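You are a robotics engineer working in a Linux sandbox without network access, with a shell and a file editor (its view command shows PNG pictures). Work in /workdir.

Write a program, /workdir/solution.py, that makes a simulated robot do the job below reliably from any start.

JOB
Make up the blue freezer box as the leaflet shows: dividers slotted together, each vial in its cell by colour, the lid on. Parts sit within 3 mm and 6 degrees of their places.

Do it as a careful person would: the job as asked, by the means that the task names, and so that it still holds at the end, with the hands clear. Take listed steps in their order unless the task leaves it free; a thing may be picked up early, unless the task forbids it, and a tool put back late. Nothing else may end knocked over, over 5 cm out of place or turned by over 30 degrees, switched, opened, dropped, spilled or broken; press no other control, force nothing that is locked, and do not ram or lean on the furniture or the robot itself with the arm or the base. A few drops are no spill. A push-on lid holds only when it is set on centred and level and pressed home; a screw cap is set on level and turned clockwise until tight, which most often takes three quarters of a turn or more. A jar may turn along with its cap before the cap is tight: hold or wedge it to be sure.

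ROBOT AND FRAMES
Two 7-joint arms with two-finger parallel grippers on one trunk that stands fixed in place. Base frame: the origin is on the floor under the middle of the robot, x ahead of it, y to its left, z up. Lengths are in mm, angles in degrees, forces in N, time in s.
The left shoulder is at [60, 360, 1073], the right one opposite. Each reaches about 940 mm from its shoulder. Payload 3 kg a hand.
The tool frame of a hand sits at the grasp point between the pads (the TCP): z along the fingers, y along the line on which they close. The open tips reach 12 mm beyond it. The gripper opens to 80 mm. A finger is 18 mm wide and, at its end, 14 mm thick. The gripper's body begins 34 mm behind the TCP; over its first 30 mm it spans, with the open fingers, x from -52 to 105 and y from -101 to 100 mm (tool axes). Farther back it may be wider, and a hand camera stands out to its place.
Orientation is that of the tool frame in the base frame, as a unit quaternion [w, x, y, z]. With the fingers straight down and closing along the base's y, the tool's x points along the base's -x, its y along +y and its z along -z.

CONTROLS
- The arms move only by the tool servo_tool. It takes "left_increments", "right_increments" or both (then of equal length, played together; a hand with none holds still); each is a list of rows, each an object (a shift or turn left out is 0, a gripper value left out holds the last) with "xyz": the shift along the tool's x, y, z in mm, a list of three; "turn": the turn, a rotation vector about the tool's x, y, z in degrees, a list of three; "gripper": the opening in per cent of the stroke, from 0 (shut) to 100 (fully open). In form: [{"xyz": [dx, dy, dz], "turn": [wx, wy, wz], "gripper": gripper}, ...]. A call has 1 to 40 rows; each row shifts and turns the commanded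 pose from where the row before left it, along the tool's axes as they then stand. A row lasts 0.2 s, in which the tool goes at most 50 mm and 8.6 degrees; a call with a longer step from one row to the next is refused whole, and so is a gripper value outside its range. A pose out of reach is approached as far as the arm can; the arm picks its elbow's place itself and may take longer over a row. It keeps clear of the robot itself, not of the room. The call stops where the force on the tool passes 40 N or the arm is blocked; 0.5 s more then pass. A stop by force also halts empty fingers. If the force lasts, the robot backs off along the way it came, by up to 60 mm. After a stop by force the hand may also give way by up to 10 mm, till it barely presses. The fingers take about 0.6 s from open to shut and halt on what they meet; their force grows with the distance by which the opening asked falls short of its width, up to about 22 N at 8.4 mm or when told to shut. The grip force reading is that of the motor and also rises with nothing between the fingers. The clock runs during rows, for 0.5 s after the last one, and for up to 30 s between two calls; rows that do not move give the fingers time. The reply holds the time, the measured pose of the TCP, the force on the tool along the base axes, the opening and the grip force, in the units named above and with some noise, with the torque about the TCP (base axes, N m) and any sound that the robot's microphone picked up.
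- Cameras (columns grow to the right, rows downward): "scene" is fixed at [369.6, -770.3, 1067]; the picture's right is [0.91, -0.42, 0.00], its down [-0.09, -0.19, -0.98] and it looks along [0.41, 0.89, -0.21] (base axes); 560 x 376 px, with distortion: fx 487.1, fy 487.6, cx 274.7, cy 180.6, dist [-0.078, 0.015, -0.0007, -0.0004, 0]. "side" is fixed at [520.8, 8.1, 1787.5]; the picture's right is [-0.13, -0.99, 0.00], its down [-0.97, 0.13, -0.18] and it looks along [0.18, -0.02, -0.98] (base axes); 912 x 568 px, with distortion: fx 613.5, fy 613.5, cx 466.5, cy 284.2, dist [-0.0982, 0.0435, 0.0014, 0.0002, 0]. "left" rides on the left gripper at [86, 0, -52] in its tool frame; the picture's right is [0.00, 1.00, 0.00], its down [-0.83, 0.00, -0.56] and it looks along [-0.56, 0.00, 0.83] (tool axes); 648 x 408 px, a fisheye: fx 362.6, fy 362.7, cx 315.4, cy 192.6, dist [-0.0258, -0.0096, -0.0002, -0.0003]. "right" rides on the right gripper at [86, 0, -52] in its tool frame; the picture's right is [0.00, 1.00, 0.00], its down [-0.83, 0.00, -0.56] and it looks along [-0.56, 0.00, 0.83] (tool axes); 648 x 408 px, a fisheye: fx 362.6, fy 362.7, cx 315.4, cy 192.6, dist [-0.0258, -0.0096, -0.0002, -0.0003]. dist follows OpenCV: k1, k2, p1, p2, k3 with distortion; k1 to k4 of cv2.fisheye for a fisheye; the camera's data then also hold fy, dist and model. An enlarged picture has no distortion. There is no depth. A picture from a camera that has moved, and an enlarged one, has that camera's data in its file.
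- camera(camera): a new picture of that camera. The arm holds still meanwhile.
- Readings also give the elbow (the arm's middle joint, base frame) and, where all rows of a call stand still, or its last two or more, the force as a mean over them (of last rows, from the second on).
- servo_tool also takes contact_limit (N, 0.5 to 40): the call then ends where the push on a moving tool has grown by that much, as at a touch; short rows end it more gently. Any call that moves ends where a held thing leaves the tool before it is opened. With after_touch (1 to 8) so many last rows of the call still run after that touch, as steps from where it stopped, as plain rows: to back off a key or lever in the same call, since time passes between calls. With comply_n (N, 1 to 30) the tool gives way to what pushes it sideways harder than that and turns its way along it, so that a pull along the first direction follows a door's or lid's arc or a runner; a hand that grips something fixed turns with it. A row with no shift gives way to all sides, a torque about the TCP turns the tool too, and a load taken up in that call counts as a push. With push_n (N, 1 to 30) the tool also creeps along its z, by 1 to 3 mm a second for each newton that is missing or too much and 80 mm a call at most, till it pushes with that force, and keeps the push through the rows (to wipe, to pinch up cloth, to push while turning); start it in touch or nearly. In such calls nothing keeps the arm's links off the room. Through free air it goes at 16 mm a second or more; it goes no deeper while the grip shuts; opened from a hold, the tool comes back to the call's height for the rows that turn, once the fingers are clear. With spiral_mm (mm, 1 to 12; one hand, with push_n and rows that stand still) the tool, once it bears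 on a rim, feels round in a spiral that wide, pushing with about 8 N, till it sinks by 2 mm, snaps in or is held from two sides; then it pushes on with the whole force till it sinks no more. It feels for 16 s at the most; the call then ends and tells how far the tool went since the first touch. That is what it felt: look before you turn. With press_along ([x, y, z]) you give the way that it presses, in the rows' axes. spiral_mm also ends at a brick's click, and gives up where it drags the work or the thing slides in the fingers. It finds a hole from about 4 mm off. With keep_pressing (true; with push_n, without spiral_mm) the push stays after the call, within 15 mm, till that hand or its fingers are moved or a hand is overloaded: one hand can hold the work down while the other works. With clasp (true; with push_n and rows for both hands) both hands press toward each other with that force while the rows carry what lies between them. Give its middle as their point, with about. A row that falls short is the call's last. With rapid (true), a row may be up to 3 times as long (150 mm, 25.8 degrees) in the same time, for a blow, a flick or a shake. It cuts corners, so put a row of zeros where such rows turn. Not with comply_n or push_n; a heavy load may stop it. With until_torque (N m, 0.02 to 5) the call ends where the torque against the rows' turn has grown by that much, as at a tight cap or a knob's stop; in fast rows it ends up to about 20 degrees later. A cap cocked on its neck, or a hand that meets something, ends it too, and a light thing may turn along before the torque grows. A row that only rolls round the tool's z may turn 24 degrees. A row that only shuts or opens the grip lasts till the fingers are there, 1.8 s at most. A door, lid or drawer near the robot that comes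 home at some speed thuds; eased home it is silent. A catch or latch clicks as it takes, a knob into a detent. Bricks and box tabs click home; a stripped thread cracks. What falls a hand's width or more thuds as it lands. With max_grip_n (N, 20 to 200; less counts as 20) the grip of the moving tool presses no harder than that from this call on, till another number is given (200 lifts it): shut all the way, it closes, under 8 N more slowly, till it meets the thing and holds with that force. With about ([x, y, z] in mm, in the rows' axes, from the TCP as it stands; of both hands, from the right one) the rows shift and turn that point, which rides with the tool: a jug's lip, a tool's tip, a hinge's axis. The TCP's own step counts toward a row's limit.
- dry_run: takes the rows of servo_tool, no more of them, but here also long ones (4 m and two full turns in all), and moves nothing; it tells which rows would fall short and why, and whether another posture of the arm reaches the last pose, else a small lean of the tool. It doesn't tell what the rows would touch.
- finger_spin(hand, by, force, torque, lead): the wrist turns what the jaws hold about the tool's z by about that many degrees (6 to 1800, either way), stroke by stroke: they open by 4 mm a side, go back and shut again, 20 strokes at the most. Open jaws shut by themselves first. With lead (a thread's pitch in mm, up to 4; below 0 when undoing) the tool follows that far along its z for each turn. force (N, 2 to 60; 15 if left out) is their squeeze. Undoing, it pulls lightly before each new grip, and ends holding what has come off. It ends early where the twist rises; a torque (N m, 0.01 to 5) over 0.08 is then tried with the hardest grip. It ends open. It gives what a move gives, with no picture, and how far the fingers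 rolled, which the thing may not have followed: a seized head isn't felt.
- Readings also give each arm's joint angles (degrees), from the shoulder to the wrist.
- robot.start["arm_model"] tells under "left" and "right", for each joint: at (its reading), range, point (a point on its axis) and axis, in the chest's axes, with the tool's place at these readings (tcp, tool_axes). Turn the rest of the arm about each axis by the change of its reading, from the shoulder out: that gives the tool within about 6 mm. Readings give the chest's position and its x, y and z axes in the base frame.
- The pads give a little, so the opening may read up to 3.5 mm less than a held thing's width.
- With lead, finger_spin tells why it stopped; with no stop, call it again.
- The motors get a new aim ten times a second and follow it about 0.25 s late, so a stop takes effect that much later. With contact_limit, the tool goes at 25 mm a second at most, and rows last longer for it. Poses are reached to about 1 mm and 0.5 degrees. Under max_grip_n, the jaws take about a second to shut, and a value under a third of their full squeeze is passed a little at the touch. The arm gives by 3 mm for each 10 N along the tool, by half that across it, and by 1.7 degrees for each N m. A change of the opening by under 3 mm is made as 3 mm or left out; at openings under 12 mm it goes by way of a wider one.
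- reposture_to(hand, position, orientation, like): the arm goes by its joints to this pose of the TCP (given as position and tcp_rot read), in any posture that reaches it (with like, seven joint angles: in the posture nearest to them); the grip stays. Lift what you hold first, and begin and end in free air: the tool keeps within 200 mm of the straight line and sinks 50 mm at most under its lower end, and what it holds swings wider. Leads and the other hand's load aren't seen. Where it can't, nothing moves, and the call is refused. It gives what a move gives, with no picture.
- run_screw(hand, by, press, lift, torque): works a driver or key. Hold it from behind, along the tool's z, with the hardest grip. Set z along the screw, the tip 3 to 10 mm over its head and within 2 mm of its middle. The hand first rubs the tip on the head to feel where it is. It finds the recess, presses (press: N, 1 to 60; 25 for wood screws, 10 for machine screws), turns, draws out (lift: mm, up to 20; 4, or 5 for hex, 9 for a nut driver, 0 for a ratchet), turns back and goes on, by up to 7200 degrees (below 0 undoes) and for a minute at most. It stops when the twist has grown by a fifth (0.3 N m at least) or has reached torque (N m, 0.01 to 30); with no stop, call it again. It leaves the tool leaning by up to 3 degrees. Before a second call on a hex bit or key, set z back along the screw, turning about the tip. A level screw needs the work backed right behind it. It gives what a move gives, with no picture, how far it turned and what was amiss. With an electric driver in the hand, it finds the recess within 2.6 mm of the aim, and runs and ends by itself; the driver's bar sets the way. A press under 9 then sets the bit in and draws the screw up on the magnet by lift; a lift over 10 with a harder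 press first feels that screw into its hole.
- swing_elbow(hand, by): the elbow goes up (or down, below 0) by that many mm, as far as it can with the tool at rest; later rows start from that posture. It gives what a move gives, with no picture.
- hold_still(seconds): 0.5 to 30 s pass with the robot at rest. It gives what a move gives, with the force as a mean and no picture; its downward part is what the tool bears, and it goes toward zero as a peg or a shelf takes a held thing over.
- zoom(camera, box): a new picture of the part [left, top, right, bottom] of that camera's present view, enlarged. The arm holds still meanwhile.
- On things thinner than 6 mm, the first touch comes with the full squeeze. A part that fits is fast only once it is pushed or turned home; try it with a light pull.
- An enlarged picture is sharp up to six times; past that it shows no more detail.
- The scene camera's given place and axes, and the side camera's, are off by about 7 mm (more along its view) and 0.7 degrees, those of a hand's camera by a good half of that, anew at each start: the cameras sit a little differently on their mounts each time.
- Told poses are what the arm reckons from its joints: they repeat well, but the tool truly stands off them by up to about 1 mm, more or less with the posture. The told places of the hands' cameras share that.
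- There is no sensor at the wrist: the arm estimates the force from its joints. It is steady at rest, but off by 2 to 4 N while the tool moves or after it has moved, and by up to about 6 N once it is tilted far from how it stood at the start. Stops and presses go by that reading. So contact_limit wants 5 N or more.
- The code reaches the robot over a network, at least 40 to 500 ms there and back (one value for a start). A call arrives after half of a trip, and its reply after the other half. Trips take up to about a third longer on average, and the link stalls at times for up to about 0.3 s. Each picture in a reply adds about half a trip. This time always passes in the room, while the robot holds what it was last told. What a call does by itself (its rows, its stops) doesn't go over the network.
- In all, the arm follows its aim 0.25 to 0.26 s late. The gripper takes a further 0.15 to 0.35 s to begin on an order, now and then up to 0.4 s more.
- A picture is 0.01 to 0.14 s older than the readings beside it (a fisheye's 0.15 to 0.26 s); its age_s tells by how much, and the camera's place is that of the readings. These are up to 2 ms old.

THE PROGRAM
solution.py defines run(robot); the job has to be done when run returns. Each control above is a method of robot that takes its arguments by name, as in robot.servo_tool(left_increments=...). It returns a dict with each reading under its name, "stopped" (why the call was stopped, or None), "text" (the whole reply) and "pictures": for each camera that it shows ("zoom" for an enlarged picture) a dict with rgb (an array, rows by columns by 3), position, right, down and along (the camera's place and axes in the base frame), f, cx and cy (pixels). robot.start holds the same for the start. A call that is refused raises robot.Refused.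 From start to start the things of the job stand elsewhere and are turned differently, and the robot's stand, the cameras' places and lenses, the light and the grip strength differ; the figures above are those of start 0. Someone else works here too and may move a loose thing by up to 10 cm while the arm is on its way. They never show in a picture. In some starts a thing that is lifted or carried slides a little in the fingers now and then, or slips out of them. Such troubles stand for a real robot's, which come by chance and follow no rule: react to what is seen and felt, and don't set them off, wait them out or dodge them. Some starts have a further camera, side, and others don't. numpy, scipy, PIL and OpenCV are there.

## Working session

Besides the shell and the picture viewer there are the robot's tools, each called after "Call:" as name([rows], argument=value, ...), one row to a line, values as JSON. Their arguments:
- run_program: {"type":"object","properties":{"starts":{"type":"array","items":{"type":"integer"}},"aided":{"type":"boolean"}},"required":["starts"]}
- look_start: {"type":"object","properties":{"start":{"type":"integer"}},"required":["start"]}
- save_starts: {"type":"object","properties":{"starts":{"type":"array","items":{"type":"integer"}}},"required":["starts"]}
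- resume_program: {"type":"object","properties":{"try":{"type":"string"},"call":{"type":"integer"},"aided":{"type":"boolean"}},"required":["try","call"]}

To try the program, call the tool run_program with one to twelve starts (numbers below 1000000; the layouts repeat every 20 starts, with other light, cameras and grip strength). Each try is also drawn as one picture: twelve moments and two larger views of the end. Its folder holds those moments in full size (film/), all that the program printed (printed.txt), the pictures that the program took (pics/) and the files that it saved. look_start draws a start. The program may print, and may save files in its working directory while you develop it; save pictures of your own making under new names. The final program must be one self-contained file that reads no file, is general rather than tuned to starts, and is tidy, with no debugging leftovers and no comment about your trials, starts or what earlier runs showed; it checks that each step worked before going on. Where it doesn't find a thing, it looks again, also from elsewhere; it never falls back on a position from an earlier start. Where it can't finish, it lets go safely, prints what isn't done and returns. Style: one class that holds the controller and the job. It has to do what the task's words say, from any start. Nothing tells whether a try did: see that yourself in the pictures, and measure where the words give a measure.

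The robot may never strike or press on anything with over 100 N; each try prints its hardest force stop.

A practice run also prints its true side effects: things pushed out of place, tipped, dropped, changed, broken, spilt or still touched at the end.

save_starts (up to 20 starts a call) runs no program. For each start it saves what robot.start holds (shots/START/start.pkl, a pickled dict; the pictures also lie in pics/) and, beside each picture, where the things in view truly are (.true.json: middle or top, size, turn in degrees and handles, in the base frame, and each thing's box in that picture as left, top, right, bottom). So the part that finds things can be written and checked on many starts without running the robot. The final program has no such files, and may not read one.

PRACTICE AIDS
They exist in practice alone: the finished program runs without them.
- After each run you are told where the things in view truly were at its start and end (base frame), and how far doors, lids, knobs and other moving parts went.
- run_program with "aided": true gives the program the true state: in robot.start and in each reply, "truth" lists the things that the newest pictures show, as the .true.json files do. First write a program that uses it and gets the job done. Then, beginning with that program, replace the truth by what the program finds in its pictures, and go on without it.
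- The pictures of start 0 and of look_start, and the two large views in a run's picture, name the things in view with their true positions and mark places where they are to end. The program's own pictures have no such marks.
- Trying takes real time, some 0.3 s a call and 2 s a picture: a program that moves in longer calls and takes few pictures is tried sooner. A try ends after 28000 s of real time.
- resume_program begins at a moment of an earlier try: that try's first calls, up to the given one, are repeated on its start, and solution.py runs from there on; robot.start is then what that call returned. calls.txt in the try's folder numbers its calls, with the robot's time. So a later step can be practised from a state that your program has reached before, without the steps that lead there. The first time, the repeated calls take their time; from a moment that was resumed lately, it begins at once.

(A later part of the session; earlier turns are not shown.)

```bash
cd /workdir; sed -n 1,500p src/b_job.py
```

```text
# ---------------------------------------------------------------- the job

SEATS = (
    [thing("long divider", frame((0, y, 0))) for y in (PITCH / 2, -PITCH / 2)]
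    + [thing("short divider", frame((x, 0, 0), (0, 0, 90)))
       for x in PITCH * np.array([0.5, -0.5, 1.5, -1.5])]
    + [thing("vial", frame((PITCH * x, PITCH * y, 0)), PATTERN[x, y])
       for x, y in sorted(PATTERN, key=lambda cell: -cell[1])]
    + [thing("lid", frame((0, 0, BOX_SHOULDER)), "blue")])

# For each kind of part: the tool's height over the bench while it is carried, and how well it must
# show in a picture. Then heights over its seat: where it is first lined up, where it enters
# something narrow, from where it may be planned to slide home by itself, and from where it does so.
HANDLING = {kind: SimpleNamespace(**dict(zip(
    ("carry", "shows", "hover", "entries", "drop", "guided"), row))) for kind, *row in (
        ("long divider", 140, 0.5, 54, (30,), 18, 17),
        ("short divider", 140, 0.5, 64, (40, 30), 18, 17),
        ("vial", 170, 0.4, 82, (40,), 6, 14),
        ("lid", 180, 0.35, 66, (14,), 0, 0))}
TRAVEL_HEIGHT = 190.0
FULL_STRETCH = 714.0
MARGIN = 1.5
TIGHT_MARGIN = -1.0
STEPS_PER_SEAT = 16

# Where the hands may meet, in front of the box and over the bench, and how a part may be turned there.
MEETING_PLACES = ((100, 160), (100, 220), (160, 200), (240, 250))
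STANCES = np.array([frame(turn=turn) for turn in Rotation.random(800, 0).as_rotvec(degrees=True)])


class FreezerBoxJob:
    def __init__(self, robot):
        self.robot = robot
        self.readings = robot.start
        chest = np.eye(4)
        chest[:3, :3] = np.array(robot.start["chest axes"]).T
        chest[:3, 3] = robot.start["chest position"]
        self.arms = {hand: make_arm(robot.start["arm_model"][hand], chest) for hand in HANDS}
        self.lenses = {hand: make_view(robot.start["pictures"][hand]) for hand in HANDS}
        self.mounts = {hand: np.eye(4) for hand in HANDS}
        self.offsets = {hand: np.zeros(3) for hand in HANDS}
        self.aims = {hand: self.tool(hand) for hand in HANDS}
        self.loads = {}
        self.at_rest = True
        self.berth = 35.0
        self.margin = MARGIN
        self.bench = min(self.tool(hand)[2, 3] for hand in HANDS) - 315
        self.box = None
        self.things = []
        self.doubts = []
        self.misses = []

    # ------------------------------------------------------------ what is known

    def tool(self, hand):
        w, x, y, z = self.readings[f"{hand}_tcp_rot"]
        return frame(self.readings[f"{hand}_position"] + self.offsets[hand],
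                     Rotation.from_quat([x, y, z, w]).as_rotvec(degrees=True))

    def joints(self, hand):
        return np.array(self.readings[f"{hand}_joint angles"], float)

    def opening(self, hand):
        return float(self.readings[f"{hand}_grip_width"])

    def shoulder(self, hand):
        return moved(self.arms[hand].chest, self.arms[hand].points[0])

    def heading_to(self, hand, point):
        way = point - self.shoulder(hand)
        return math.degrees(math.atan2(way[1], way[0]))

    def obstacles(self, *apart):
        """The things that stand about, without what the hands carry."""
        return without(self.things, *apart, *(load.part for load in self.loads.values()))

    def of_kind(self, *kinds):
        return [item for item in self.things if item.kind in kinds]

    def sits(self, part, seat):
        off = inv(self.box.pose @ seat.pose) @ part.pose
        return (name_of(part) == name_of(seat) and lean_of(off) < 5.5
                and norm(moved(off, part.shape.middle) - part.shape.middle) < 3
                and (part.kind == "vial" or abs(off[1, 0]) < 0.07))

    def seated(self):
        return [part for part in self.obstacles() if any(self.sits(part, seat) for seat in SEATS)]

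    def loose(self, seat):
        return [part for part in self.obstacles(*self.seated()) if name_of(part) == name_of(seat)]

    def is_filled(self, seat):
        return any(self.sits(part, seat) for part in self.obstacles() if part.kind == seat.kind)

    def open_seats(self):
        return [seat for seat in SEATS if not self.is_filled(seat)]

    def is_missing(self, kind):
        return len(self.of_kind(kind)) < sum(seat.kind == kind for seat in SEATS)

    def forget(self, part):
        self.things = without(self.things, part)
        self.doubt(middle_of(part))

    def doubt(self, point):
        """Notes a place on the bench that has to be looked at before the work goes on."""
        if all(norm((point - place)[:2]) > 40 for place in self.doubts):
            self.doubts.append(np.r_[point[:2], self.bench + 25])

    def shift_box(self, pose):
        for part in self.seated():
            part.pose = level(pose) @ inv(self.box.pose) @ part.pose
        self.box.pose = level(pose)

    # ------------------------------------------------------------ motion

    def command(self, control, **arguments):
        """Makes one call that gives readings, and tells why it stopped, if it did."""
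        self.readings = getattr(self.robot, control)(**arguments)
        self.at_rest = control == "hold_still"
        stopped = self.readings["stopped"]
        if stopped and self.loads:
            self.readings = self.robot.hold_still(seconds=0.7)
        elif "meet the other arm" in self.readings["text"]:
            self.berth = min(self.berth + 15, 95)
        for hand, load in list(self.loads.items()):
            load.part.pose = self.tool(hand) @ inv(load.grasp)
            if self.opening(hand) < load.least:
                del self.loads[hand]
                self.aims[hand] = self.tool(hand)
                if not self.loads:
                    self.forget(load.part)
                    raise RuntimeError(f"the {name_of(load.part)} slipped from the fingers")
        return stopped

    def miss(self, hand, goal):
        return norm(self.tool(hand)[:3, 3] - goal[:3, 3])

    def follow(self, hand, path, **limits):
        """Takes the tool through the poses, one in each row, and tells why it stopped short."""
        for first in range(0, len(path), 40):
            poses = [self.aims[hand]] + path[first:first + 40]
            rows = [{"xyz": step[:3, 3].tolist(), "turn": turn_of(step).tolist()}
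                    for step in (inv(a) @ b for a, b in zip(poses, poses[1:]))]
            stopped = self.command("servo_tool", **{f"{hand}_increments": rows}, **limits)
            if stopped or self.miss(hand, poses[-1]) > 4:
                self.aims[hand] = self.tool(hand)
                return stopped
            self.aims[hand] = poses[-1]
        return None

    def servo(self, hand, goal, step, **limits):
        """Moves the tool straight toward the goal, in rows of that many mm."""
        way = inv(self.aims[hand]) @ goal
        count = 1 + int(max(norm(way[:3, 3]) / step, norm(turn_of(way)) / 6))
        return self.follow(hand, [self.aims[hand] @ share_of(way, (row + 1) / count)
                                  for row in range(count)], **limits)

    def move(self, hand, goal, step=20.0):
        """Moves the tool straight to the goal through free air."""
        for _ in range(2):
            if norm(goal - self.aims[hand]) > 0.01 and self.servo(hand, goal, step):
                raise RuntimeError(f"the {hand} hand was stopped on its way")
        if self.miss(hand, goal) > 4:
            raise RuntimeError(f"the {hand} hand fell short")

    def glide(self, hand, goal, joints):
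        """Takes the hand gently along the way that evenly turning joints give."""
        arm, start = self.arms[hand], self.joints(hand)
        error = inv(forward(arm, start)[0]) @ self.aims[hand]

        def path(count):
            return [forward(arm, start + share * (joints - start))[0] @ share_of(error, 1 - share)
                    for share in np.linspace(0, 1, count + 1)]

        rough = path(10)
        pace = max(max(norm(step[:3, 3]) / 20, norm(turn_of(step)) / 6)
                   for step in (inv(a) @ b for a, b in zip(rough, rough[1:])))
        if self.follow(hand, path(1 + int(10 * pace))[1:-1] + [goal]):
            raise RuntimeError(f"the {hand} hand was stopped on its way")
        self.move(hand, goal)

    def take_posture(self, hand, goal, joints):
        if hand in self.loads:
            return self.glide(hand, goal, joints)
        x, y, z, w = Rotation.from_matrix(goal[:3, :3]).as_quat().tolist()
        try:
            stopped = self.command("reposture_to", hand=hand, orientation=[w, x, y, z],
                                   position=(goal[:3, 3] - self.offsets[hand]).tolist(),
                                   like=joints.tolist())
        except self.robot.Refused:
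            return self.glide(hand, goal, joints)
        self.aims[hand] = self.tool(hand) if stopped else goal
        if stopped:
            raise RuntimeError(f"the {hand} hand was stopped on its way")

    def set_fingers(self, hand, opening):
        row = {"gripper": float(np.clip(100 * opening / STROKE, 0, 100))}
        self.command("servo_tool", **{f"{hand}_increments": [row, {}]})

    def clear_fingers(self, hand):
        """Opens an empty hand wide, out of its camera's way."""
        if self.opening(hand) < STROKE - 5:
            self.rise(hand)
            self.set_fingers(hand, STROKE)

    def overhead(self, hand, pose):
        load = self.loads.get(hand)
        height = HANDLING[load.part.kind].carry if load else TRAVEL_HEIGHT
        return raised(pose, max(0.0, self.bench + height - pose[2, 3]))

    def rise(self, hand):
        above = self.overhead(hand, self.aims[hand])
        if self.miss(hand, above) > 20:
            self.move(hand, above, step=20 if hand in self.loads else 35)

    def rest_pose(self, hand):
        """Where the hand is out of the way. With a load it stays low and well over the bench."""
        x, y, _ = self.shoulder(hand)
        if hand in self.loads:
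            here = self.aims[hand]
            for turn, ahead in itertools.product((0, 40, -40), (-30, -100)):
                place = self.box.pose[:3, 3] + (ahead, math.copysign(390, y), 0)
                pose = self.overhead(hand, frame(place, (0, 0, turn)) @ frame(-here[:3, 3]) @ here)
                if self.free_posture(hand, pose) is not None:
                    return pose
        return frame((x + 370, 1.15 * y, self.bench + 330)) @ FINGERS_DOWN

    def balls(self, hand, joints):
        centres, radii = arm_balls(self.arms[hand], joints)
        if hand in self.loads:
            load = self.loads[hand]
            part = forward(self.arms[hand], joints)[0] @ inv(load.grasp)
            centres = np.vstack([centres, moved(part, load.part.shape.corners)])
            radii = np.r_[radii, np.full(8, 5.0)]
        return centres, radii

    def way_through(self, hand, route):
        """The arm's way through these poses, with evenly turning joints; or None.

        It tells the least room to the things, and whether it crowds the other arm.
        """
        postures = [inverse(self.arms[hand], pose) for pose in route]
        if any(joints is None for joints in postures):
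            return None
        swept = [self.balls(hand, joints)
                 for start, end in zip([self.joints(hand)] + postures, postures)
                 for joints in np.linspace(start, end, 4 + int(np.abs(end - start).max() / 6))]
        other = self.balls(OTHER[hand], self.joints(OTHER[hand]))
        gaps = [gap_between(balls, other) for balls in swept]
        return SimpleNamespace(
            legs=list(zip(route, postures)), crowds=min(gaps) < min(25, gaps[0] - 2),
            room=min(clearance(centres, self.obstacles(), self.bench, radii, enough=20)
                     for centres, radii in swept[1:]))

    def swing(self, hand, goal, make_way=True):
        """Takes the hand by its joints to a pose in free air, round what is in the way."""
        here, stays = self.aims[hand], OTHER[hand] in self.loads or not make_way
        routes = ([goal], [raised(here, 50), raised(goal, 50), goal],
                  [raised(here, 110), raised(goal, 110), goal], [self.rest_pose(hand), goal])
        ways = []
        for way in filter(None, (self.way_through(hand, route) for route in routes)):
            ways += [way] if way.room >= 5 else []
            if way.room >= 20 and not (stays and way.crowds):
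                break
        if not ways:
            raise RuntimeError(f"the {hand} hand has no free way")
        way = min(ways, key=lambda way: (stays and way.crowds, -way.room))
        if way.crowds and make_way:
            self.park(OTHER[hand], make_way=False)
        for pose, joints in way.legs:
            self.take_posture(hand, pose, joints)

    def travel(self, hand, goal):
        """Goes up, over and down to the goal."""
        self.rise(hand)
        self.swing(hand, self.overhead(hand, goal))
        self.move(hand, goal)

    def make_room(self, hand, tools):
        """Parks the other arm if it is in the way of these poses."""
        other = self.balls(OTHER[hand], self.joints(OTHER[hand]))
        postures = [inverse(self.arms[hand], tool) for tool in tools]
        if any(joints is not None and gap_between(self.balls(hand, joints), other) < 20
               for joints in postures):
            self.park(OTHER[hand])

    def park(self, hand, make_way=True):
        if norm(self.aims[hand] - self.rest_pose(hand)) > 5:
            self.rise(hand)
            self.swing(hand, self.rest_pose(hand), make_way)

    # ------------------------------------------------------------ looking

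    def look(self, hand, centre=None, radius=None):
        """A picture from the hand's camera: all of it, or enlarged round a point."""
        if not self.at_rest:
            self.command("hold_still", seconds=0.5)
        camera = self.tool(hand) @ CAMERA
        if radius is None:
            picture = self.robot.camera(camera=hand)["pictures"][hand]
        else:
            lens = self.lenses[hand]
            lens.pose = camera @ self.mounts[hand]
            half = max(40.0, lens.focal[0] * math.atan(radius / norm(centre - camera[:3, 3])))
            half = np.minimum(half, lens.size / 2 - 1)
            middle = project(lens, centre).clip(half, lens.size - 1 - half)
            window = np.r_[middle - half, middle + half].astype(int).tolist()
            picture = self.robot.zoom(camera=hand, box=window)["pictures"]["zoom"]
        view = make_view(picture)
        view.camera, view.told = camera, frame(self.offsets[hand]) @ view.told
        view.pose = remounted(view, self.mounts[hand])
        view.hands = [(self.tool(side), hand_solids(self.opening(side))) for side in HANDS]
        return view

    def look_at_part(self, hand, part):
        return self.look(hand, middle_of(part), 30 + norm(part.shape.corners[0]))

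    def free_posture(self, hand, tool):
        """Joint angles for a pose in free air, or None."""
        if stretch(self.arms[hand], tool) > FULL_STRETCH - 8:
            return None
        joints = inverse(self.arms[hand], tool)
        if joints is not None:
            centres, radii = arm_balls(self.arms[hand], joints)
            if clearance(centres, self.obstacles(), self.bench, radii, enough=30) >= 25:
                return joints
        return None

    def vantages(self, hand, target, distance, slants, turn, count, rolls=(0,)):
        """Poses from which the hand sees the target from sides as different as may be."""
        headings = self.heading_to(hand, target) + np.linspace(-turn, turn, 9)
        options = [tool for tool in (aiming(target, distance, *angles)
                                     for angles in itertools.product(headings, slants, rolls))
                   if tool[2, 3] > self.bench + TRAVEL_HEIGHT - 20
                   and self.free_posture(hand, tool) is not None]
        chosen = options[:1]
        while len(chosen) < min(count, len(options)):
            chosen.append(max(options, key=lambda tool: min(
                norm((tool - other)[:3, :3] * [[1], [1], [2]]) for other in chosen)))
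        return sorted(chosen, key=lambda tool: inverse(self.arms[hand], tool)[6])

    def look_round(self, target, distance=330, radius=None):
        """Pictures of a place from several sides, by the nearer free hand."""
        hand = min(HANDS, key=lambda side: (side in self.loads, norm(target - self.shoulder(side))))
        self.clear_fingers(hand)
        views = []
        for tool in self.vantages(hand, target, distance, (15, 28, 42), 70, 4):
            self.travel(hand, tool)
            views.append(self.look(hand, target, radius))
        return views

    def overview(self, target, slant):
        """A wide picture of a place from each hand."""
        for hand, side in zip(HANDS, (1, -1)):
            self.clear_fingers(hand)
            self.travel(hand, aiming(target + (0, 90 * side, 0), 540, -20 * side, slant))
        return [self.look(hand) for hand in HANDS]

    # ------------------------------------------------------------ finding things

    def best_fit(self, views, kind, guesses, spread, least, colour=None):
        """The best fit from these guesses, or None if none shows well enough."""
        others = [item for item in self.things if item.kind != kind or kind in PARTS]
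        items = [thing(kind, pose, colour) for pose in guesses]
        return max((item for item in items if fit(views, item, others, spread) > least),
                   key=lambda item: item.share, default=None)

    def shows(self, views, part, spread):
        """Fits a part to the views anew, and tells whether it is there."""
        if part.kind == "vial":
            spread = np.r_[spread[:5], 0.01]
        return (fit(views, part, self.things, spread) > HANDLING[part.kind].shows
                and (part.colour is None or tinted(views, part, without(self.things, part))))

    def covered(self, views, item):
        point, others = middle_of(item)[None], without(self.things, item)
        return sum(inside(view, project(view, point))[0] and not hidden(view, point, others)[0]
                   and norm(point - view.pose[:3, 3]) < 450 for view in views) >= 2

    def is_printed(self, point):
        """Whether a point lies on the leaflet or behind it."""
        places = [moved(inv(leaflet.pose), point) for leaflet in self.of_kind("leaflet")]
        return any(abs(x) < 230 and z < (14 if point[2] > self.bench + 25 else 3)
                   for x, _, z in places)

    def find_box(self, views):
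        guesses = [frame(spot.point - (0, 0, 20), (0, 0, long_way(spot) % 180 - 180))
                   for spot in distinct(spots(views, "blue", (5000, 18000), 16))
                   if abs(spot.point[2] - self.bench) < 200 and not self.is_printed(spot.point)]
        return self.best_fit(views, "box", guesses, (20, 20, 20, 0.5, 0.5, 12), 0.3)

    def sight_box(self, hand):
        """Views of the box from all round, each with the box's pose as it shows there."""
        sightings, centre = [], middle_of(self.box)
        for tool in self.vantages(hand, centre, 270, (8, 30, 52), 100, 6, (-25, 25)):
            self.travel(hand, tool)
            view, seen = self.look(hand, centre, 92), thing("box", self.box.pose)
            fit([view], seen, [], (22, 22, 16, 1.5, 1.5, 5))
            if fit([view], seen, [], (3, 3, 3, 1.5, 1.5, 1)) > 0.65:
                sightings.append((view, seen.pose))
        if len(sightings) < 3:
            raise RuntimeError(f"the {hand} camera does not show the box well")
        return sightings

    def calibrate(self):
        """Finds how the cameras truly sit on the hands, from pictures of the box."""
        self.box.pose, self.mounts, offsets = calibration(
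            {hand: self.sight_box(hand) for hand in HANDS}, self.box.pose)
        self.bench = self.box.pose[2, 3] - BOX_FLOOR
        for hand in HANDS:
            self.offsets[hand] += offsets[hand]
            self.aims[hand] = frame(offsets[hand]) @ self.aims[hand]

    def find_leaflet(self, views):
        standing = frame((*self.box.pose[:2, 3] + (225, 0), self.bench + 134), (0, 0, -90))
        guesses = face_guesses(views, (210, 148.5), whiteness, standing @ frame(turn=(61, 0, 0)),
                               (130, 300, 0, 50, 0, 0), 6)
        return self.best_fit(views, "leaflet", guesses, (15, 8, 15, 3, 3, 2), 0.5)

    def find_board(self, views, kind, place):
        start = frame((*place[:2], self.bench + BOARD_TOP), (0, 0, -90))
        guesses = face_guesses(views, SHAPES[kind].solids[0, 1, :2], warmth, start,
                               (160, 170, 0, 70, 0, 0), 3)
        return self.best_fit(views, kind, [raised(pose, -BOARD_TOP) for pose in guesses],
                             (12, 12, 0.3, 0.1, 0.1, 6), 0.45)

    def find_layout(self):
        """Finds the box and the leaflet, looking from elsewhere while one is missing."""
        ahead = (self.shoulder("left") + self.shoulder("right"))[:2] / 2 + (640, 30)
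        for shift in np.array([(0, 0), (100, 0), (0, 150), (0, -180), (-100, 0)]):
            self.box = self.find_box(self.overview(np.r_[ahead + shift, self.bench], 38))
            if self.box:
                self.things, self.bench = [self.box], self.box.pose[2, 3] - BOX_FLOOR
                views = self.overview(self.box.pose[:3, 3] + np.r_[(130, 0) - shift / 3, 40], 45)
                leaflet = self.find_leaflet(views)
                if leaflet:
                    self.things.append(leaflet)
                    return views
        raise LookupError("the box and the leaflet are not both to be seen")

    def survey_board(self, kind, side):
        """Finds a board on that side of the box, and takes stock of the parts there."""
        for x, y in ((-30, 235), (-30, 400), (-140, 235), (60, 235)):
            place = self.box.pose[:3, 3] + (x, side * y, 10)
            views = self.look_round(place)
            board = self.find_board(views, kind, place)
            if board:
                self.things.append(board)
                return self.take_stock(views, place)
        raise LookupError(f"the {kind} is not to be seen")

    def survey(self):
        """Finds the things, calibrates both cameras on the box and takes stock of the parts."""
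        views = self.find_layout()
        self.calibrate()
        for hand, view in zip(HANDS, views):
            view.pose = remounted(view, self.mounts[hand])
        fit(views, self.of_kind("leaflet")[0], self.things, (10, 8, 10, 3, 3, 2))
        self.survey_board("divider board", 1)
        self.survey_board("vial board", -1)

    def has_room(self, part, slack=2):
        """Whether a part would be over the bench and outside of the known things."""
        points = moved(part.pose, surface_points(part.shape.solids * (1, 0, 1), 8))
        return points[:, 2].min() > self.bench - 2 - slack and all(
            (distances(points, other) < 4).mean() < 0.4 if other.kind in PARTS
            else (distances(points, other) < -slack).mean() < 0.2 for other in self.things)

    def holders(self, kind):
        """The poses of this kind of divider in those holders that are vacant."""
        return [pose for board in self.of_kind("divider board") for name, x, y in HOLDERS
                if name == kind
                and self.has_room(thing(kind, pose := board.pose @ frame((x, y, BOARD_TOP))))]

    def find_held_dividers(self, views):
        """Finds the dividers that stand in the board's holders."""
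        new = [thing(kind, pose) for kind in DIVIDERS for pose in self.holders(kind)]
        new = [item for item in new if self.covered(views, item)]
        self.things += new
        for divider in new:
            share = fit(views, divider, self.things, (3, 2.5, 0.5, 3, 0.5, 1.5))
            if share < (0.45 if gleam(views, divider) > 1.5 else 0.65):
                self.things = without(self.things, divider)

    def find_stray_divider(self, views, kind, place):
        """Finds a divider that has left its holder, however it stands, leans or lies."""
        half = SHAPES[kind].solids[0, 1, 0], DIVIDER_HEIGHT / 2
        faces = [face for roll, sway in ((0, 70), (90, 20)) for face in face_guesses(
            views, half, brightness, frame((*place[:2], self.bench + 30), (roll, 0, 0)),
            (130, 130, 30, 90, 35, sway), 8)]
        guesses = [face @ frame(turn=(flip, 0, 0)) @ frame((0, 0, -half[1]))
                   for face in faces for flip in (90, -90)]
        homes = self.holders(kind) + [self.box.pose @ s.pose for s in SEATS if s.kind == kind]
        guesses += [pose @ frame((x, 0, z)) for x in (-10, 0, 10) for z in (2, 12)
                    for pose in homes if norm((pose[:3, 3] - place)[:2]) < 130]
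        best, least = None, 0.74
        for item in (thing(kind, pose) for pose in guesses):
```

```bash
cd /workdir; sed -n 501,1020p src/b_job.py
```

```text
            if self.has_room(item, slack=4.5) and self.covered(views, item):
                fit(views, item, self.things, (5, 4, 5, 10, 5, 5))
                seen = sum(len(visible_edges(view, item, self.things)) for view in views)
                misses = (distances(np.reshape(self.misses, (-1, 4, 4))[:, :3, 3], item) < 20).sum()
                rank = item.share + 0.03 * seen / len(item.shape.edges) - 0.03 * misses
                if rank > least and self.has_room(item):
                    best, least = item, rank
        self.things += [best] if best else []

    def fit_vial(self, views, cap):
        """The vial that a cap belongs to, whether it stands, leans or lies; or None."""
        middle = middle_of(cap)
        leaning = [frame(middle, (0, 0, heading)) @ frame(turn=(0, lean, 0))
                   @ frame(-cap.shape.middle)
                   for lean in (90, 60, 30) for heading in range(0, 360, 30)]
        guesses = [pose for pose in [cap.pose] + leaning if pose[2, 3] > self.bench - 10]
        standing = guesses[:1] if middle[2] - self.bench > 45 else []
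        return (self.best_fit(views, "vial", standing, (3, 3, 3, 4, 4, 0.01), 0.55, cap.colour)
                or self.best_fit(views, "vial", guesses, (3, 3, 3, 18, 18, 0.01),
                                 HANDLING["vial"].shows, cap.colour))

    def find_vials(self, views):
        caps = [thing("vial", frame(spot.point - SHAPES["vial"].middle), colour)
                for colour in sorted(set(PATTERN.values()))
                for spot in distinct(spots(views, colour, (90, 520), 4))
                if 0 < spot.point[2] - self.bench < 115 and not self.is_printed(spot.point)
                and all(norm(spot.point - middle_of(vial)) > 12 for vial in self.of_kind("vial"))]
        caps = [cap for cap in caps if self.covered(views, cap)]
        known, found = self.things, []
        for cap in sorted(caps, key=lambda item: -item.pose[2, 3]):
            caps = without(caps, cap)
            self.things = known + found + caps
            found += filter(None, [self.fit_vial(views, cap)])
        self.things = known
        for vial in sorted(found, key=lambda item: -item.share):
            if all(distances(middle_of(vial)[None], other) > 0 for other in self.of_kind("vial")):
                self.things.append(vial)

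    def find_lid(self, views):
        guesses = [frame(spot.point - SHAPES["lid"].middle, (0, 0, long_way(spot)))
                   for spot in distinct(spots(views, "blue", (330, 1200), 5))
                   if 45 < spot.point[2] - self.bench < 150 and not self.is_printed(spot.point)]
        lid = self.best_fit(views, "lid", guesses, (6, 4, 4, 1, 1, 10), 0.4, "blue")
        self.things += [lid] if lid and self.covered(views, lid) else []

    def follow_box(self, views, elsewhere=()):
        """Finds the box anew, with its contents: where it was, or at a pose elsewhere."""
        seen = self.best_fit(views, "box", [self.box.pose, *elsewhere],
                             (4, 4, 0.3, 0.05, 0.05, 2.5), 0.4)
        if seen:
            self.shift_box(seen.pose)

    def take_stock(self, views, place):
        """Brings what is known of the things up to date with these views of a place."""
        if self.covered(views, self.box):
            self.follow_box(views, [
                raised(box.pose, rise) for box in filter(None, [self.find_box(views)])
                if abs(rise := (self.box.pose - box.pose)[2, 3]) < 8])
        for board in self.of_kind("divider board", "vial board"):
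            if self.covered(views, board):
                found = (self.best_fit(views, board.kind, [board.pose], (6, 6, 0.3, 0.1, 0.1, 3), 0.45)
                         or self.find_board(views, board.kind, board.pose[:3, 3]))
                board.pose = (found or board).pose
        for part in self.obstacles(*self.seated()):
            if (part.kind in PARTS and self.covered(views, part)
                    and not self.shows(views, part, (4, 4, 2, 2, 2, 3))):
                self.things = without(self.things, part)
        if any(map(self.is_missing, DIVIDERS)):
            self.find_held_dividers(views)
        for kind in filter(self.is_missing, DIVIDERS):
            self.find_stray_divider(views, kind, place)
        self.find_vials(views)
        if self.is_missing("lid"):
            self.find_lid(views)

    def inspect(self, place):
        self.take_stock(self.look_round(place), place)

    def search(self, seat):
        """Looks round for a part: first where it belongs, then all over the bench."""
        places = [middle_of(item) for item in self.of_kind(
            "divider board" if seat.kind in DIVIDERS else "vial board", "box")]
        places += [np.r_[self.box.pose[:2, 3] + (x, y), self.bench + 25]
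                   for x in (-130, 60) for y in (0, -220, 220, -440, 440)]
        for place in places:
            self.inspect(place)
            if self.loose(seat) or self.is_filled(seat):
                return
        raise LookupError(f"no {name_of(seat)} is to be seen")

    def look_at_box(self, height):
        """A close picture from each hand, shifted so that both show the box in the same place."""
        centre = moved(self.box.pose, (0, 0, height))
        views = [self.look(hand, centre, 88) for hand in HANDS]
        self.follow_box(views)
        sightings = [self.best_fit([view], "box", [self.box.pose], (1.2, 1.2, 1.2, 0.12, 0.12, 0.25),
                                   0.35) for view in views]
        if not any(seen and seen.share > 0.6 for seen in sightings):
            self.doubt(centre)
            raise RuntimeError("the box is not where it was")
        for view, seen in zip(views, sightings):
            if seen:
                view.pose = self.box.pose @ inv(seen.pose) @ view.pose
        return views

    # ------------------------------------------------------------ planning

    def lifted(self, tool):
        return raised(tool, max(0.0, self.bench + TRAVEL_HEIGHT - tool[2, 3]))

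    def strain(self, hand, tool):
        """A cost for stretching the arm, tilting the hand and turning its camera away."""
        reach = max(stretch(self.arms[hand], pose) for pose in (tool, self.lifted(tool)))
        turn = yaw_of(tool @ spin(90)) - 90 - self.heading_to(hand, tool[:3, 3])
        return (np.inf if reach > FULL_STRETCH else 0.1 * max(0.0, reach - 680)
                + (lean_of(tool @ FINGERS_DOWN) / 40) ** 2 + abs((turn + 180) % 360 - 180) / 200)

    def can_work_at(self, hand, part, tool, width):
        """Whether the hand and the arm get down to this pose from above."""
        if any(self.gap_over(part, raised(tool, lift), width, 0)[1] < self.margin - 0.5
               for lift in (12, 30, 60, 120)):
            return False
        postures = [inverse(self.arms[hand], pose) for pose in (tool, self.lifted(tool))]
        if any(joints is None for joints in postures) or abs(postures[0] - postures[1])[6] > 90:
            return False
        return all(clearance(links_of(arm_balls(self.arms[hand], joints))[0], self.obstacles(part),
                             self.bench, LINK_RADIUS) > 5 for joints in postures)

    def gap_over(self, part, tool, width, drop):
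        """How far over this pose the hand has to stay, the drop at most, and its room there.

        Fingers that open against something on both sides would wedge and lift it.
        """
        points, obstacles = hand_points(width, width + PLAY), self.obstacles(part)
        for gap in np.arange(0, drop + 1, 1.5):
            room = clearance(moved(raised(tool, gap), points), obstacles, self.bench, enough=6)
            if room >= 1.8 * MARGIN or room < gap - drop:
                break
        return gap, room

    def best_pose(self, hand, part, places, grasp, width, drop=0, limit=np.inf):
        """The cheapest pose of the tool that holds the part at one of these places.

        With it comes the gap by which the hand has to stay above it, the drop at most.
        """
        best = None
        tools = [place @ twin @ grasp for place in places for twin in twins_of(part.kind)]
        for strain, tool in sorted(((self.strain(hand, tool), tool) for tool in tools),
                                   key=lambda pair: pair[0]):
            if strain >= limit:
                break
            gap, room = self.gap_over(part, tool, width, drop)
            cost = (strain + 0.1 * gap + 0.4 * (6 - room) + 3 * max(0.0, MARGIN - room)
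                    + 4 * sum(is_near(tool, miss) for miss in self.misses))
            if (room >= self.margin and cost < limit
                    and self.can_work_at(hand, part, raised(tool, gap), width)):
                best, limit = SimpleNamespace(tool=tool, gap=gap, cost=cost), cost
        return best

    def plan_pick(self, hand, part, start, grasp, limit=np.inf):
        if part.kind == "vial":
            start = along(start[:3, 2], start[:3, 3])
        entry = grasp.pose @ grasp.askew @ frame((0, 0, -3 * grasp.pinch))
        pick = self.best_pose(hand, part, [start], entry, grasp.width, 0, limit - grasp.cost)
        return pick and SimpleNamespace(
            part=part, hand=hand, grasp=grasp, tool=pick.tool, start=pick.tool @ inv(entry),
            cost=grasp.cost + pick.cost, direct=False)

    def plan_move(self, part, start, goals, drop, limit=np.inf):
        """The cheapest hand and grasp that take the part from the start to one of the goals."""
        best = None
        for grasp, hand in itertools.product(GRASPS[part.kind], HANDS):
            plan = self.plan_pick(hand, part, start, grasp, limit)
            put = plan and self.best_pose(hand, part, goals, grasp.pose, grasp.width, drop,
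                                          limit - plan.cost)
            if put:
                best, limit = plan, plan.cost + put.cost
                best.cost, best.put = limit, put
        return best

    def free_places(self, part, stance):
        """Places on the bench in front of the box where the part, turned so, has room."""
        points = moved(stance, surface_points(part.shape.solids, 8))
        foot = np.r_[points.mean(0)[:2], points[:, 2].min()]
        shifts = [self.box.pose[:3, 3] + (x, y, -BOX_FLOOR) - foot
                  for x in (-112, -140) for y in (0, -50, 50, -100, 100, -150, 150)]
        return [frame(shift) @ stance for shift in shifts
                if clearance(points + shift, self.obstacles(part), -np.inf) >= 12]

    def stopovers(self, part, goal):
        """Free places from which the part can be taken to the goal."""
        stances = {"lid": [spin(90)], "vial": [np.eye(4)] + [
            spin(heading) @ frame(turn=(0, 90, 0)) for heading in (180, 135, 225, 90, 270)]}
        found = []
        for stance in stances.get(part.kind, []):
            found += itertools.islice(
                (place for place in self.free_places(part, stance)
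                 if self.plan_move(part, place, [goal], HANDLING[part.kind].drop)), 2)
        return found

    def plan_meeting(self, giver, part, held, width, goal):
        """How the other hand can take a held divider over: its grasp and both tools' poses.

        A hand that can't set it in takes it low, so that it can hand the upper edge back.
        """
        taker, options = OTHER[giver], []
        for grasp in GRASPS[part.kind]:
            if not grasp.pinch and not turn_of(grasp.askew).any():
                put = self.best_pose(taker, part, [goal], grasp.pose, grasp.width,
                                     HANDLING[part.kind].drop)
                cost = grasp.cost + put.cost if put else 40 + grasp.pose[2, 3] / 10
                points = hand_points(grasp.width + PLAY)
                for pose in (twin @ grasp.pose for twin in twins_of(part.kind)):
                    way = [inv(held) @ pose @ frame((0, 0, -back)) for back in (0, 25, 60)]
                    room = min(outside(moved(step, points), hand_solids(width + PLAY)).min()
                               for step in way)
                    if room > 7:
                        options.append((cost, pose, grasp))
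        options = sorted(options, key=lambda option: option[0])[:8]
        middle = (self.shoulder("left")[1] + self.shoulder("right")[1]) / 2
        for (back, height), (_, pose, grasp) in itertools.product(MEETING_PLACES, options):
            centre = frame((self.box.pose[0, 3] - back, middle, self.bench + height))
            holds = {giver: held, taker: pose}
            ease = np.min([STANCES[:, :3, :3] @ holds[hand][:3, 2] @ (0.3, -side, -1)
                           for hand, side in zip(HANDS, (1, -1))], 0)
            for stance in STANCES[np.argsort(-ease)[:12]]:
                tools = {hand: centre @ stance @ holds[hand] for hand in HANDS}
                if self.can_meet(tools, taker):
                    return SimpleNamespace(tools=tools, pose=pose, grasp=grasp)
        return None

    def can_meet(self, tools, taker):
        postures = {hand: self.free_posture(hand, tools[hand]) for hand in HANDS}
        waiting = self.free_posture(taker, tools[taker] @ frame((0, 0, -150)))
        if waiting is None or any(joints is None for joints in postures.values()):
            return False
        balls = [arm_balls(self.arms[hand], postures[hand]) for hand in HANDS]
        return abs(waiting - postures[taker]).max() < 60 and all(
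            gap_between(links_of(one), other) > 15 for one, other in zip(balls, balls[::-1]))

    def plan_fetch(self, parts, goal):
        """How to pick one of the parts: for its seat, else for a stopover or the other hand."""
        best = None
        for part in parts:
            best = self.plan_move(part, part.pose, [goal], HANDLING[part.kind].drop,
                                  best.cost if best else np.inf) or best
        if best:
            best.direct = True
        for part in parts:
            if best is None and part.kind not in DIVIDERS:
                best = self.plan_move(part, part.pose, self.stopovers(part, goal), 0)
            elif best is None:
                picks = filter(None, (self.plan_pick(hand, part, part.pose, grasp) for grasp, hand
                                      in itertools.product(GRASPS[part.kind], HANDS)))
                best = next((plan for plan in sorted(picks, key=lambda plan: plan.cost)[:12]
                             if self.plan_meeting(plan.hand, part, plan.grasp.pose,
                                                  plan.grasp.width, goal)), None)
        return best

    # ------------------------------------------------------------ handling parts

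    def grip(self, hand, part, pose, grasp, back):
        """Brings the open fingers round the part from that direction, and shuts them on it."""
        tool = part.pose @ pose @ grasp.askew
        self.move(hand, frame(20 * back) @ tool)
        self.servo(hand, frame(-3 * grasp.pinch * back) @ tool, step=2.5,
                   contact_limit=6 if grasp.pinch else 10)
        if (self.tool(hand) - tool)[:3, 3] @ back < 3:
            asked, give = (grasp.width - 5, 2.5) if grasp.pinch else (0, 4.5)
            self.set_fingers(hand, asked)
            if max(1, grasp.width - give) < self.opening(hand) < grasp.width + 2.5:
                self.loads[hand] = SimpleNamespace(
                    part=part, grasp=inv(part.pose) @ self.tool(hand) if grasp.pinch else pose,
                    width=grasp.width, least=(asked + self.opening(hand)) / 2)
                return True
            self.set_fingers(hand, grasp.width + PLAY)
        self.move(hand, frame(50 * back) @ self.aims[hand], step=10)
        return False

    def pick(self, plan):
        """Looks at the part once more from just above it, grips it and lifts it."""
        hand, part, grasp = plan.hand, plan.part, plan.grasp
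        part.pose = plan.start
        above = raised(plan.tool, max(45.0, self.bench + 120 - plan.tool[2, 3]))
        self.make_room(hand, [plan.tool, above])
        self.rise(hand)
        self.set_fingers(hand, grasp.width + PLAY)
        self.travel(hand, above)
        up, closing = np.abs(part.pose[2, :3]), plan.tool[:3, 1]
        back = (0, 0, 1) - closing[2] * closing
        back /= norm(back)
        if not self.shows([self.look_at_part(hand, part)], part, np.r_[3 - 2.5 * up, 1 + 2 * up]):
            self.forget(part)
            raise RuntimeError(f"the {name_of(part)} is not where it was")
        if not self.grip(hand, part, grasp.pose, grasp, back):
            self.misses.append(plan.tool)
            self.forget(part)
            raise RuntimeError(f"the fingers did not get hold of the {name_of(part)}")
        self.move(hand, frame(30 * back) @ self.aims[hand], step=6)

    def release(self, hand):
        self.set_fingers(hand, self.loads.pop(hand).width + PLAY + 0.5)

    def measure_load(self, hand, views, slack):
        """Finds how the part hangs in the fingers: the pads leave it free only in their plane."""
        load = self.loads[hand]
        across = np.abs(load.grasp[:3, 1])
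        for free in (slack, 25):
            load.part.pose = self.tool(hand) @ inv(load.grasp)
            spread = np.r_[free - (free - 2.5) * across, 1.5 + free * across]
            if load.part.kind == "vial":
                spread[5] = 0.01
            if fit(views, load.part, self.things, spread) > HANDLING[load.part.kind].shows:
                load.grasp = inv(load.part.pose) @ self.tool(hand)
                return
        raise RuntimeError(f"the {name_of(load.part)} does not show in the fingers")

    def hand_over(self, giver, meeting):
        """Passes the divider to the other hand, which takes it by another edge."""
        taker, load = OTHER[giver], self.loads[giver]
        self.park(taker)
        self.set_fingers(taker, meeting.grasp.width + PLAY)
        self.travel(giver, meeting.tools[giver])
        self.swing(taker, meeting.tools[taker] @ frame((0, 0, -150)), make_way=False)
        for away, slack in ((90, 8), (55, 4)):
            self.move(taker, load.part.pose @ meeting.pose @ frame((0, 0, -away)))
            self.measure_load(giver, [self.look_at_part(hand, load.part) for hand in HANDS], slack)
        taken = self.grip(taker, load.part, meeting.pose, meeting.grasp, -self.aims[taker][:3, 2])
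        if taken and giver in self.loads:
            self.release(giver)
        free = giver if taken else taker
        self.move(free, self.aims[free] @ frame((0, 0, -30)), step=8)
        self.move(free, self.aims[free] @ frame((0, 0, -70)))
        self.park(free, make_way=False)

    def set_down(self, hand, places=()):
        """Puts the held part down at one of these places, else on the bench as it hangs."""
        load = self.loads[hand]
        anywhere = [place for turn in (0, 45, 90, -45)
                    for place in self.free_places(load.part, spin(turn) @ load.part.pose)]
        put = (self.best_pose(hand, load.part, places, load.grasp, load.width, 4.5)
               or self.best_pose(hand, load.part, anywhere, load.grasp, load.width, 30))
        if put is None:
            raise RuntimeError(f"there is no place to put the {name_of(load.part)} down")
        self.make_room(hand, [put.tool])
        self.travel(hand, raised(put.tool, 45))
        self.servo(hand, raised(put.tool, put.gap - 1), step=3, contact_limit=7)
        self.release(hand)
        load.part.pose = put.tool @ inv(load.grasp)
        self.move(hand, raised(self.aims[hand], 40), step=8)

    def watch_from(self, hand, tools):
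        """Brings the free hand to where it sees the box, clear of the other one at these poses.

        It looks across the fingers of the first of them, and stays where it is if that will do.
        """
        side, worker = 1 if hand == "right" else -1, OTHER[hand]
        target, closing = moved(self.box.pose, (0, 0, 50)), tools[0][:3, 1]
        postures = [inverse(self.arms[worker], pose)
                    for tool in tools for pose in (tool, self.lifted(tool))]
        busy = [self.balls(worker, joints) for joints in postures if joints is not None]
        options = [aiming(target, distance, side * heading, slant) for distance in (330, 390, 460)
                   for slant in (63, 52) for heading in (50, 35, 65, 20, 80, 5, -10, 95)]
        for tool in sorted(options, key=lambda tool: (norm(np.cross(tool[:3, 1], closing)) < 0.5,
                                                      self.miss(hand, tool) > 12)):
            joints = self.free_posture(hand, tool)
            if joints is not None and all(gap_between(self.balls(hand, joints), other) > self.berth
                                          for other in busy):
                if self.miss(hand, tool) > 12:
                    self.clear_fingers(hand)
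                    self.travel(hand, tool)
                return True
        return False

    def lower(self, hand, tool, entries, gap, limit):
        """Lowers the tool to its pose, taking out what the arm strays to the side at each entry.

        It ends the gap above that pose, or at a touch, and tells how far above the pose that is.
        """
        bias = np.zeros(3)
        heights = [entry + over for entry in entries for over in (6, 3.5, 1)] + [gap + 4, gap]
        for height in heights:
            if self.servo(hand, frame(bias) @ raised(tool, height), step=2.5, contact_limit=limit):
                break
            bias[:2] += 0.6 * (tool - self.tool(hand))[:2, 3]
        return (self.tool(hand) - tool)[2, 3]

    def line_up(self, hand, seat, height, slack):
        """Holds the part that high over its seat, as both cameras see it."""
        load = self.loads[hand]
        for _ in range(3):
            tool = raised(self.box.pose @ seat, height) @ load.grasp
            if self.miss(hand, tool) > 10:
                if self.servo(hand, tool, step=5, contact_limit=12):
                    self.rise(hand)
                    self.doubt(middle_of(self.box))
                    raise RuntimeError(f"something is in the way of the {name_of(load.part)}")
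            self.move(hand, tool)
            self.measure_load(hand, self.look_at_box(35 + height / 2), slack)
            off = inv(raised(self.box.pose @ seat, height)) @ load.part.pose
            if norm(off[:3, 3]) < 3 and norm(turn_of(off)) < 2.5:
                break

    def placing(self, hand, goal):
        load = self.loads[hand]
        return self.best_pose(hand, load.part, [goal], load.grasp, load.width,
                              HANDLING[load.part.kind].drop)

    def set_in(self, hand, put):
        """Lines the part up over its seat by sight, lowers it in, lets go and looks at it."""
        load = self.loads[hand]
        part, handling = load.part, HANDLING[load.part.kind]
        seat = inv(self.box.pose) @ put.tool @ inv(load.grasp)
        above = raised(put.tool, handling.hover)
        self.make_room(hand, [put.tool])
        self.travel(hand, above)
        if not self.watch_from(OTHER[hand], [put.tool]):
            raise RuntimeError(f"the {OTHER[hand]} hand finds no place to watch from")
        if self.miss(hand, above) > 10:
            self.swing(hand, self.overhead(hand, above), make_way=False)
        self.line_up(hand, seat, handling.hover, 8)
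        for limit, aside in ((10, 0), (10, 0.6), (13, -0.6), (13, 0), (16, 1.2), (16, -1.2)):
            self.line_up(hand, seat, handling.entries[0] + 9, 6)
            tool = self.box.pose @ seat @ frame((0, aside, 0)) @ load.grasp
            gap, room = self.gap_over(part, tool, load.width, handling.drop)
            if room < -1:
                raise RuntimeError(f"the {name_of(part)} has slid too far in the fingers")
            left = self.lower(hand, tool, handling.entries, gap, limit)
            if left < max(gap + 2.5, handling.guided):
                break
            self.move(hand, raised(self.aims[hand], handling.entries[0] + 9 - left), step=6)
        else:
            self.doubt(middle_of(self.box))
            raise RuntimeError(f"the {name_of(part)} sticks above its seat")
        if part.kind == "lid":
            self.command("servo_tool", **{f"{hand}_increments": [{}] * 12}, push_n=25,
                         press_along=(-self.tool(hand)[2, :3]).tolist())
            self.aims[hand] = self.tool(hand)
        self.release(hand)
        part.pose = self.box.pose @ seat
        self.move(hand, raised(self.aims[hand], handling.hover - left), step=12)
        if not self.shows(self.look_at_box(45), part, (2, 2, 8, 3, 4, 2)):
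            self.forget(part)

    # ------------------------------------------------------------ the whole job

    def fetch(self, parts, goal):
        """Picks one of the parts, by preference one that has fallen on the box."""
        fallen = [part for part in parts if distances(middle_of(part)[None], self.box) < 35]
        for margin, choice in itertools.product((MARGIN, TIGHT_MARGIN), (fallen, parts)):
            self.margin = margin
            plan = self.plan_fetch(choice, goal)
            self.margin = MARGIN
            if plan:
                if plan.direct:
                    self.watch_from(OTHER[plan.hand], [plan.put.tool, plan.tool])
                return self.pick(plan)
        raise LookupError(f"no way to bring a {name_of(parts[0])} to its seat")

    def advance(self, seat):
        """Takes the next step toward filling the seat."""
        goal = self.box.pose @ seat.pose
        if self.doubts:
            return self.inspect(self.doubts.pop())
        for hand, load in self.loads.items():
            put = self.placing(hand, goal)
            if put:
                return self.set_in(hand, put)
            meeting = (load.part.kind in DIVIDERS
                       and self.plan_meeting(hand, load.part, load.grasp, load.width, goal))
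            if meeting:
                return self.hand_over(hand, meeting)
            return self.set_down(hand, self.stopovers(load.part, goal))
        if not self.loose(seat):
            return self.search(seat)
        return self.fetch(self.loose(seat), goal)

    def attempt(self, step, *arguments):
        """Takes a step, and tells whether it went without trouble."""
        try:
            step(*arguments)
        except (RuntimeError, self.robot.Refused) as trouble:
            print(f"Trying again: {trouble}.")
            return False
        return True

    def assemble(self):
        if not any(self.attempt(self.survey) for _ in range(3)):
            raise LookupError("the bench could not be surveyed")
        steps = collections.Counter()
        while seats := self.open_seats():
            steps[id(seats[0])] += 1
            if steps[id(seats[0])] > STEPS_PER_SEAT:
                raise LookupError(f"the {name_of(seats[0])} would not go in")
            self.attempt(self.advance, seats[0])

    def withdraw(self, hand):
        """Puts down what the hand still holds, and takes it clear of the work."""
        if hand in self.loads:
            self.set_down(hand)
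        self.park(hand)

    def run(self):
        try:
            self.assemble()
        except LookupError as trouble:
            print(f"Giving up: {trouble}.")
        for hand in sorted(HANDS, key=lambda side: side not in self.loads):
            if not any(self.attempt(self.withdraw, hand) for _ in range(3)):
                print(f"The {hand} hand could not be taken clear.")
        left = [name_of(seat) for seat in self.open_seats()]
        print(f"Not in place: {', '.join(left)}." if left else "The freezer box is made up.")


def run(robot):
    FreezerBoxJob(robot).run()
```

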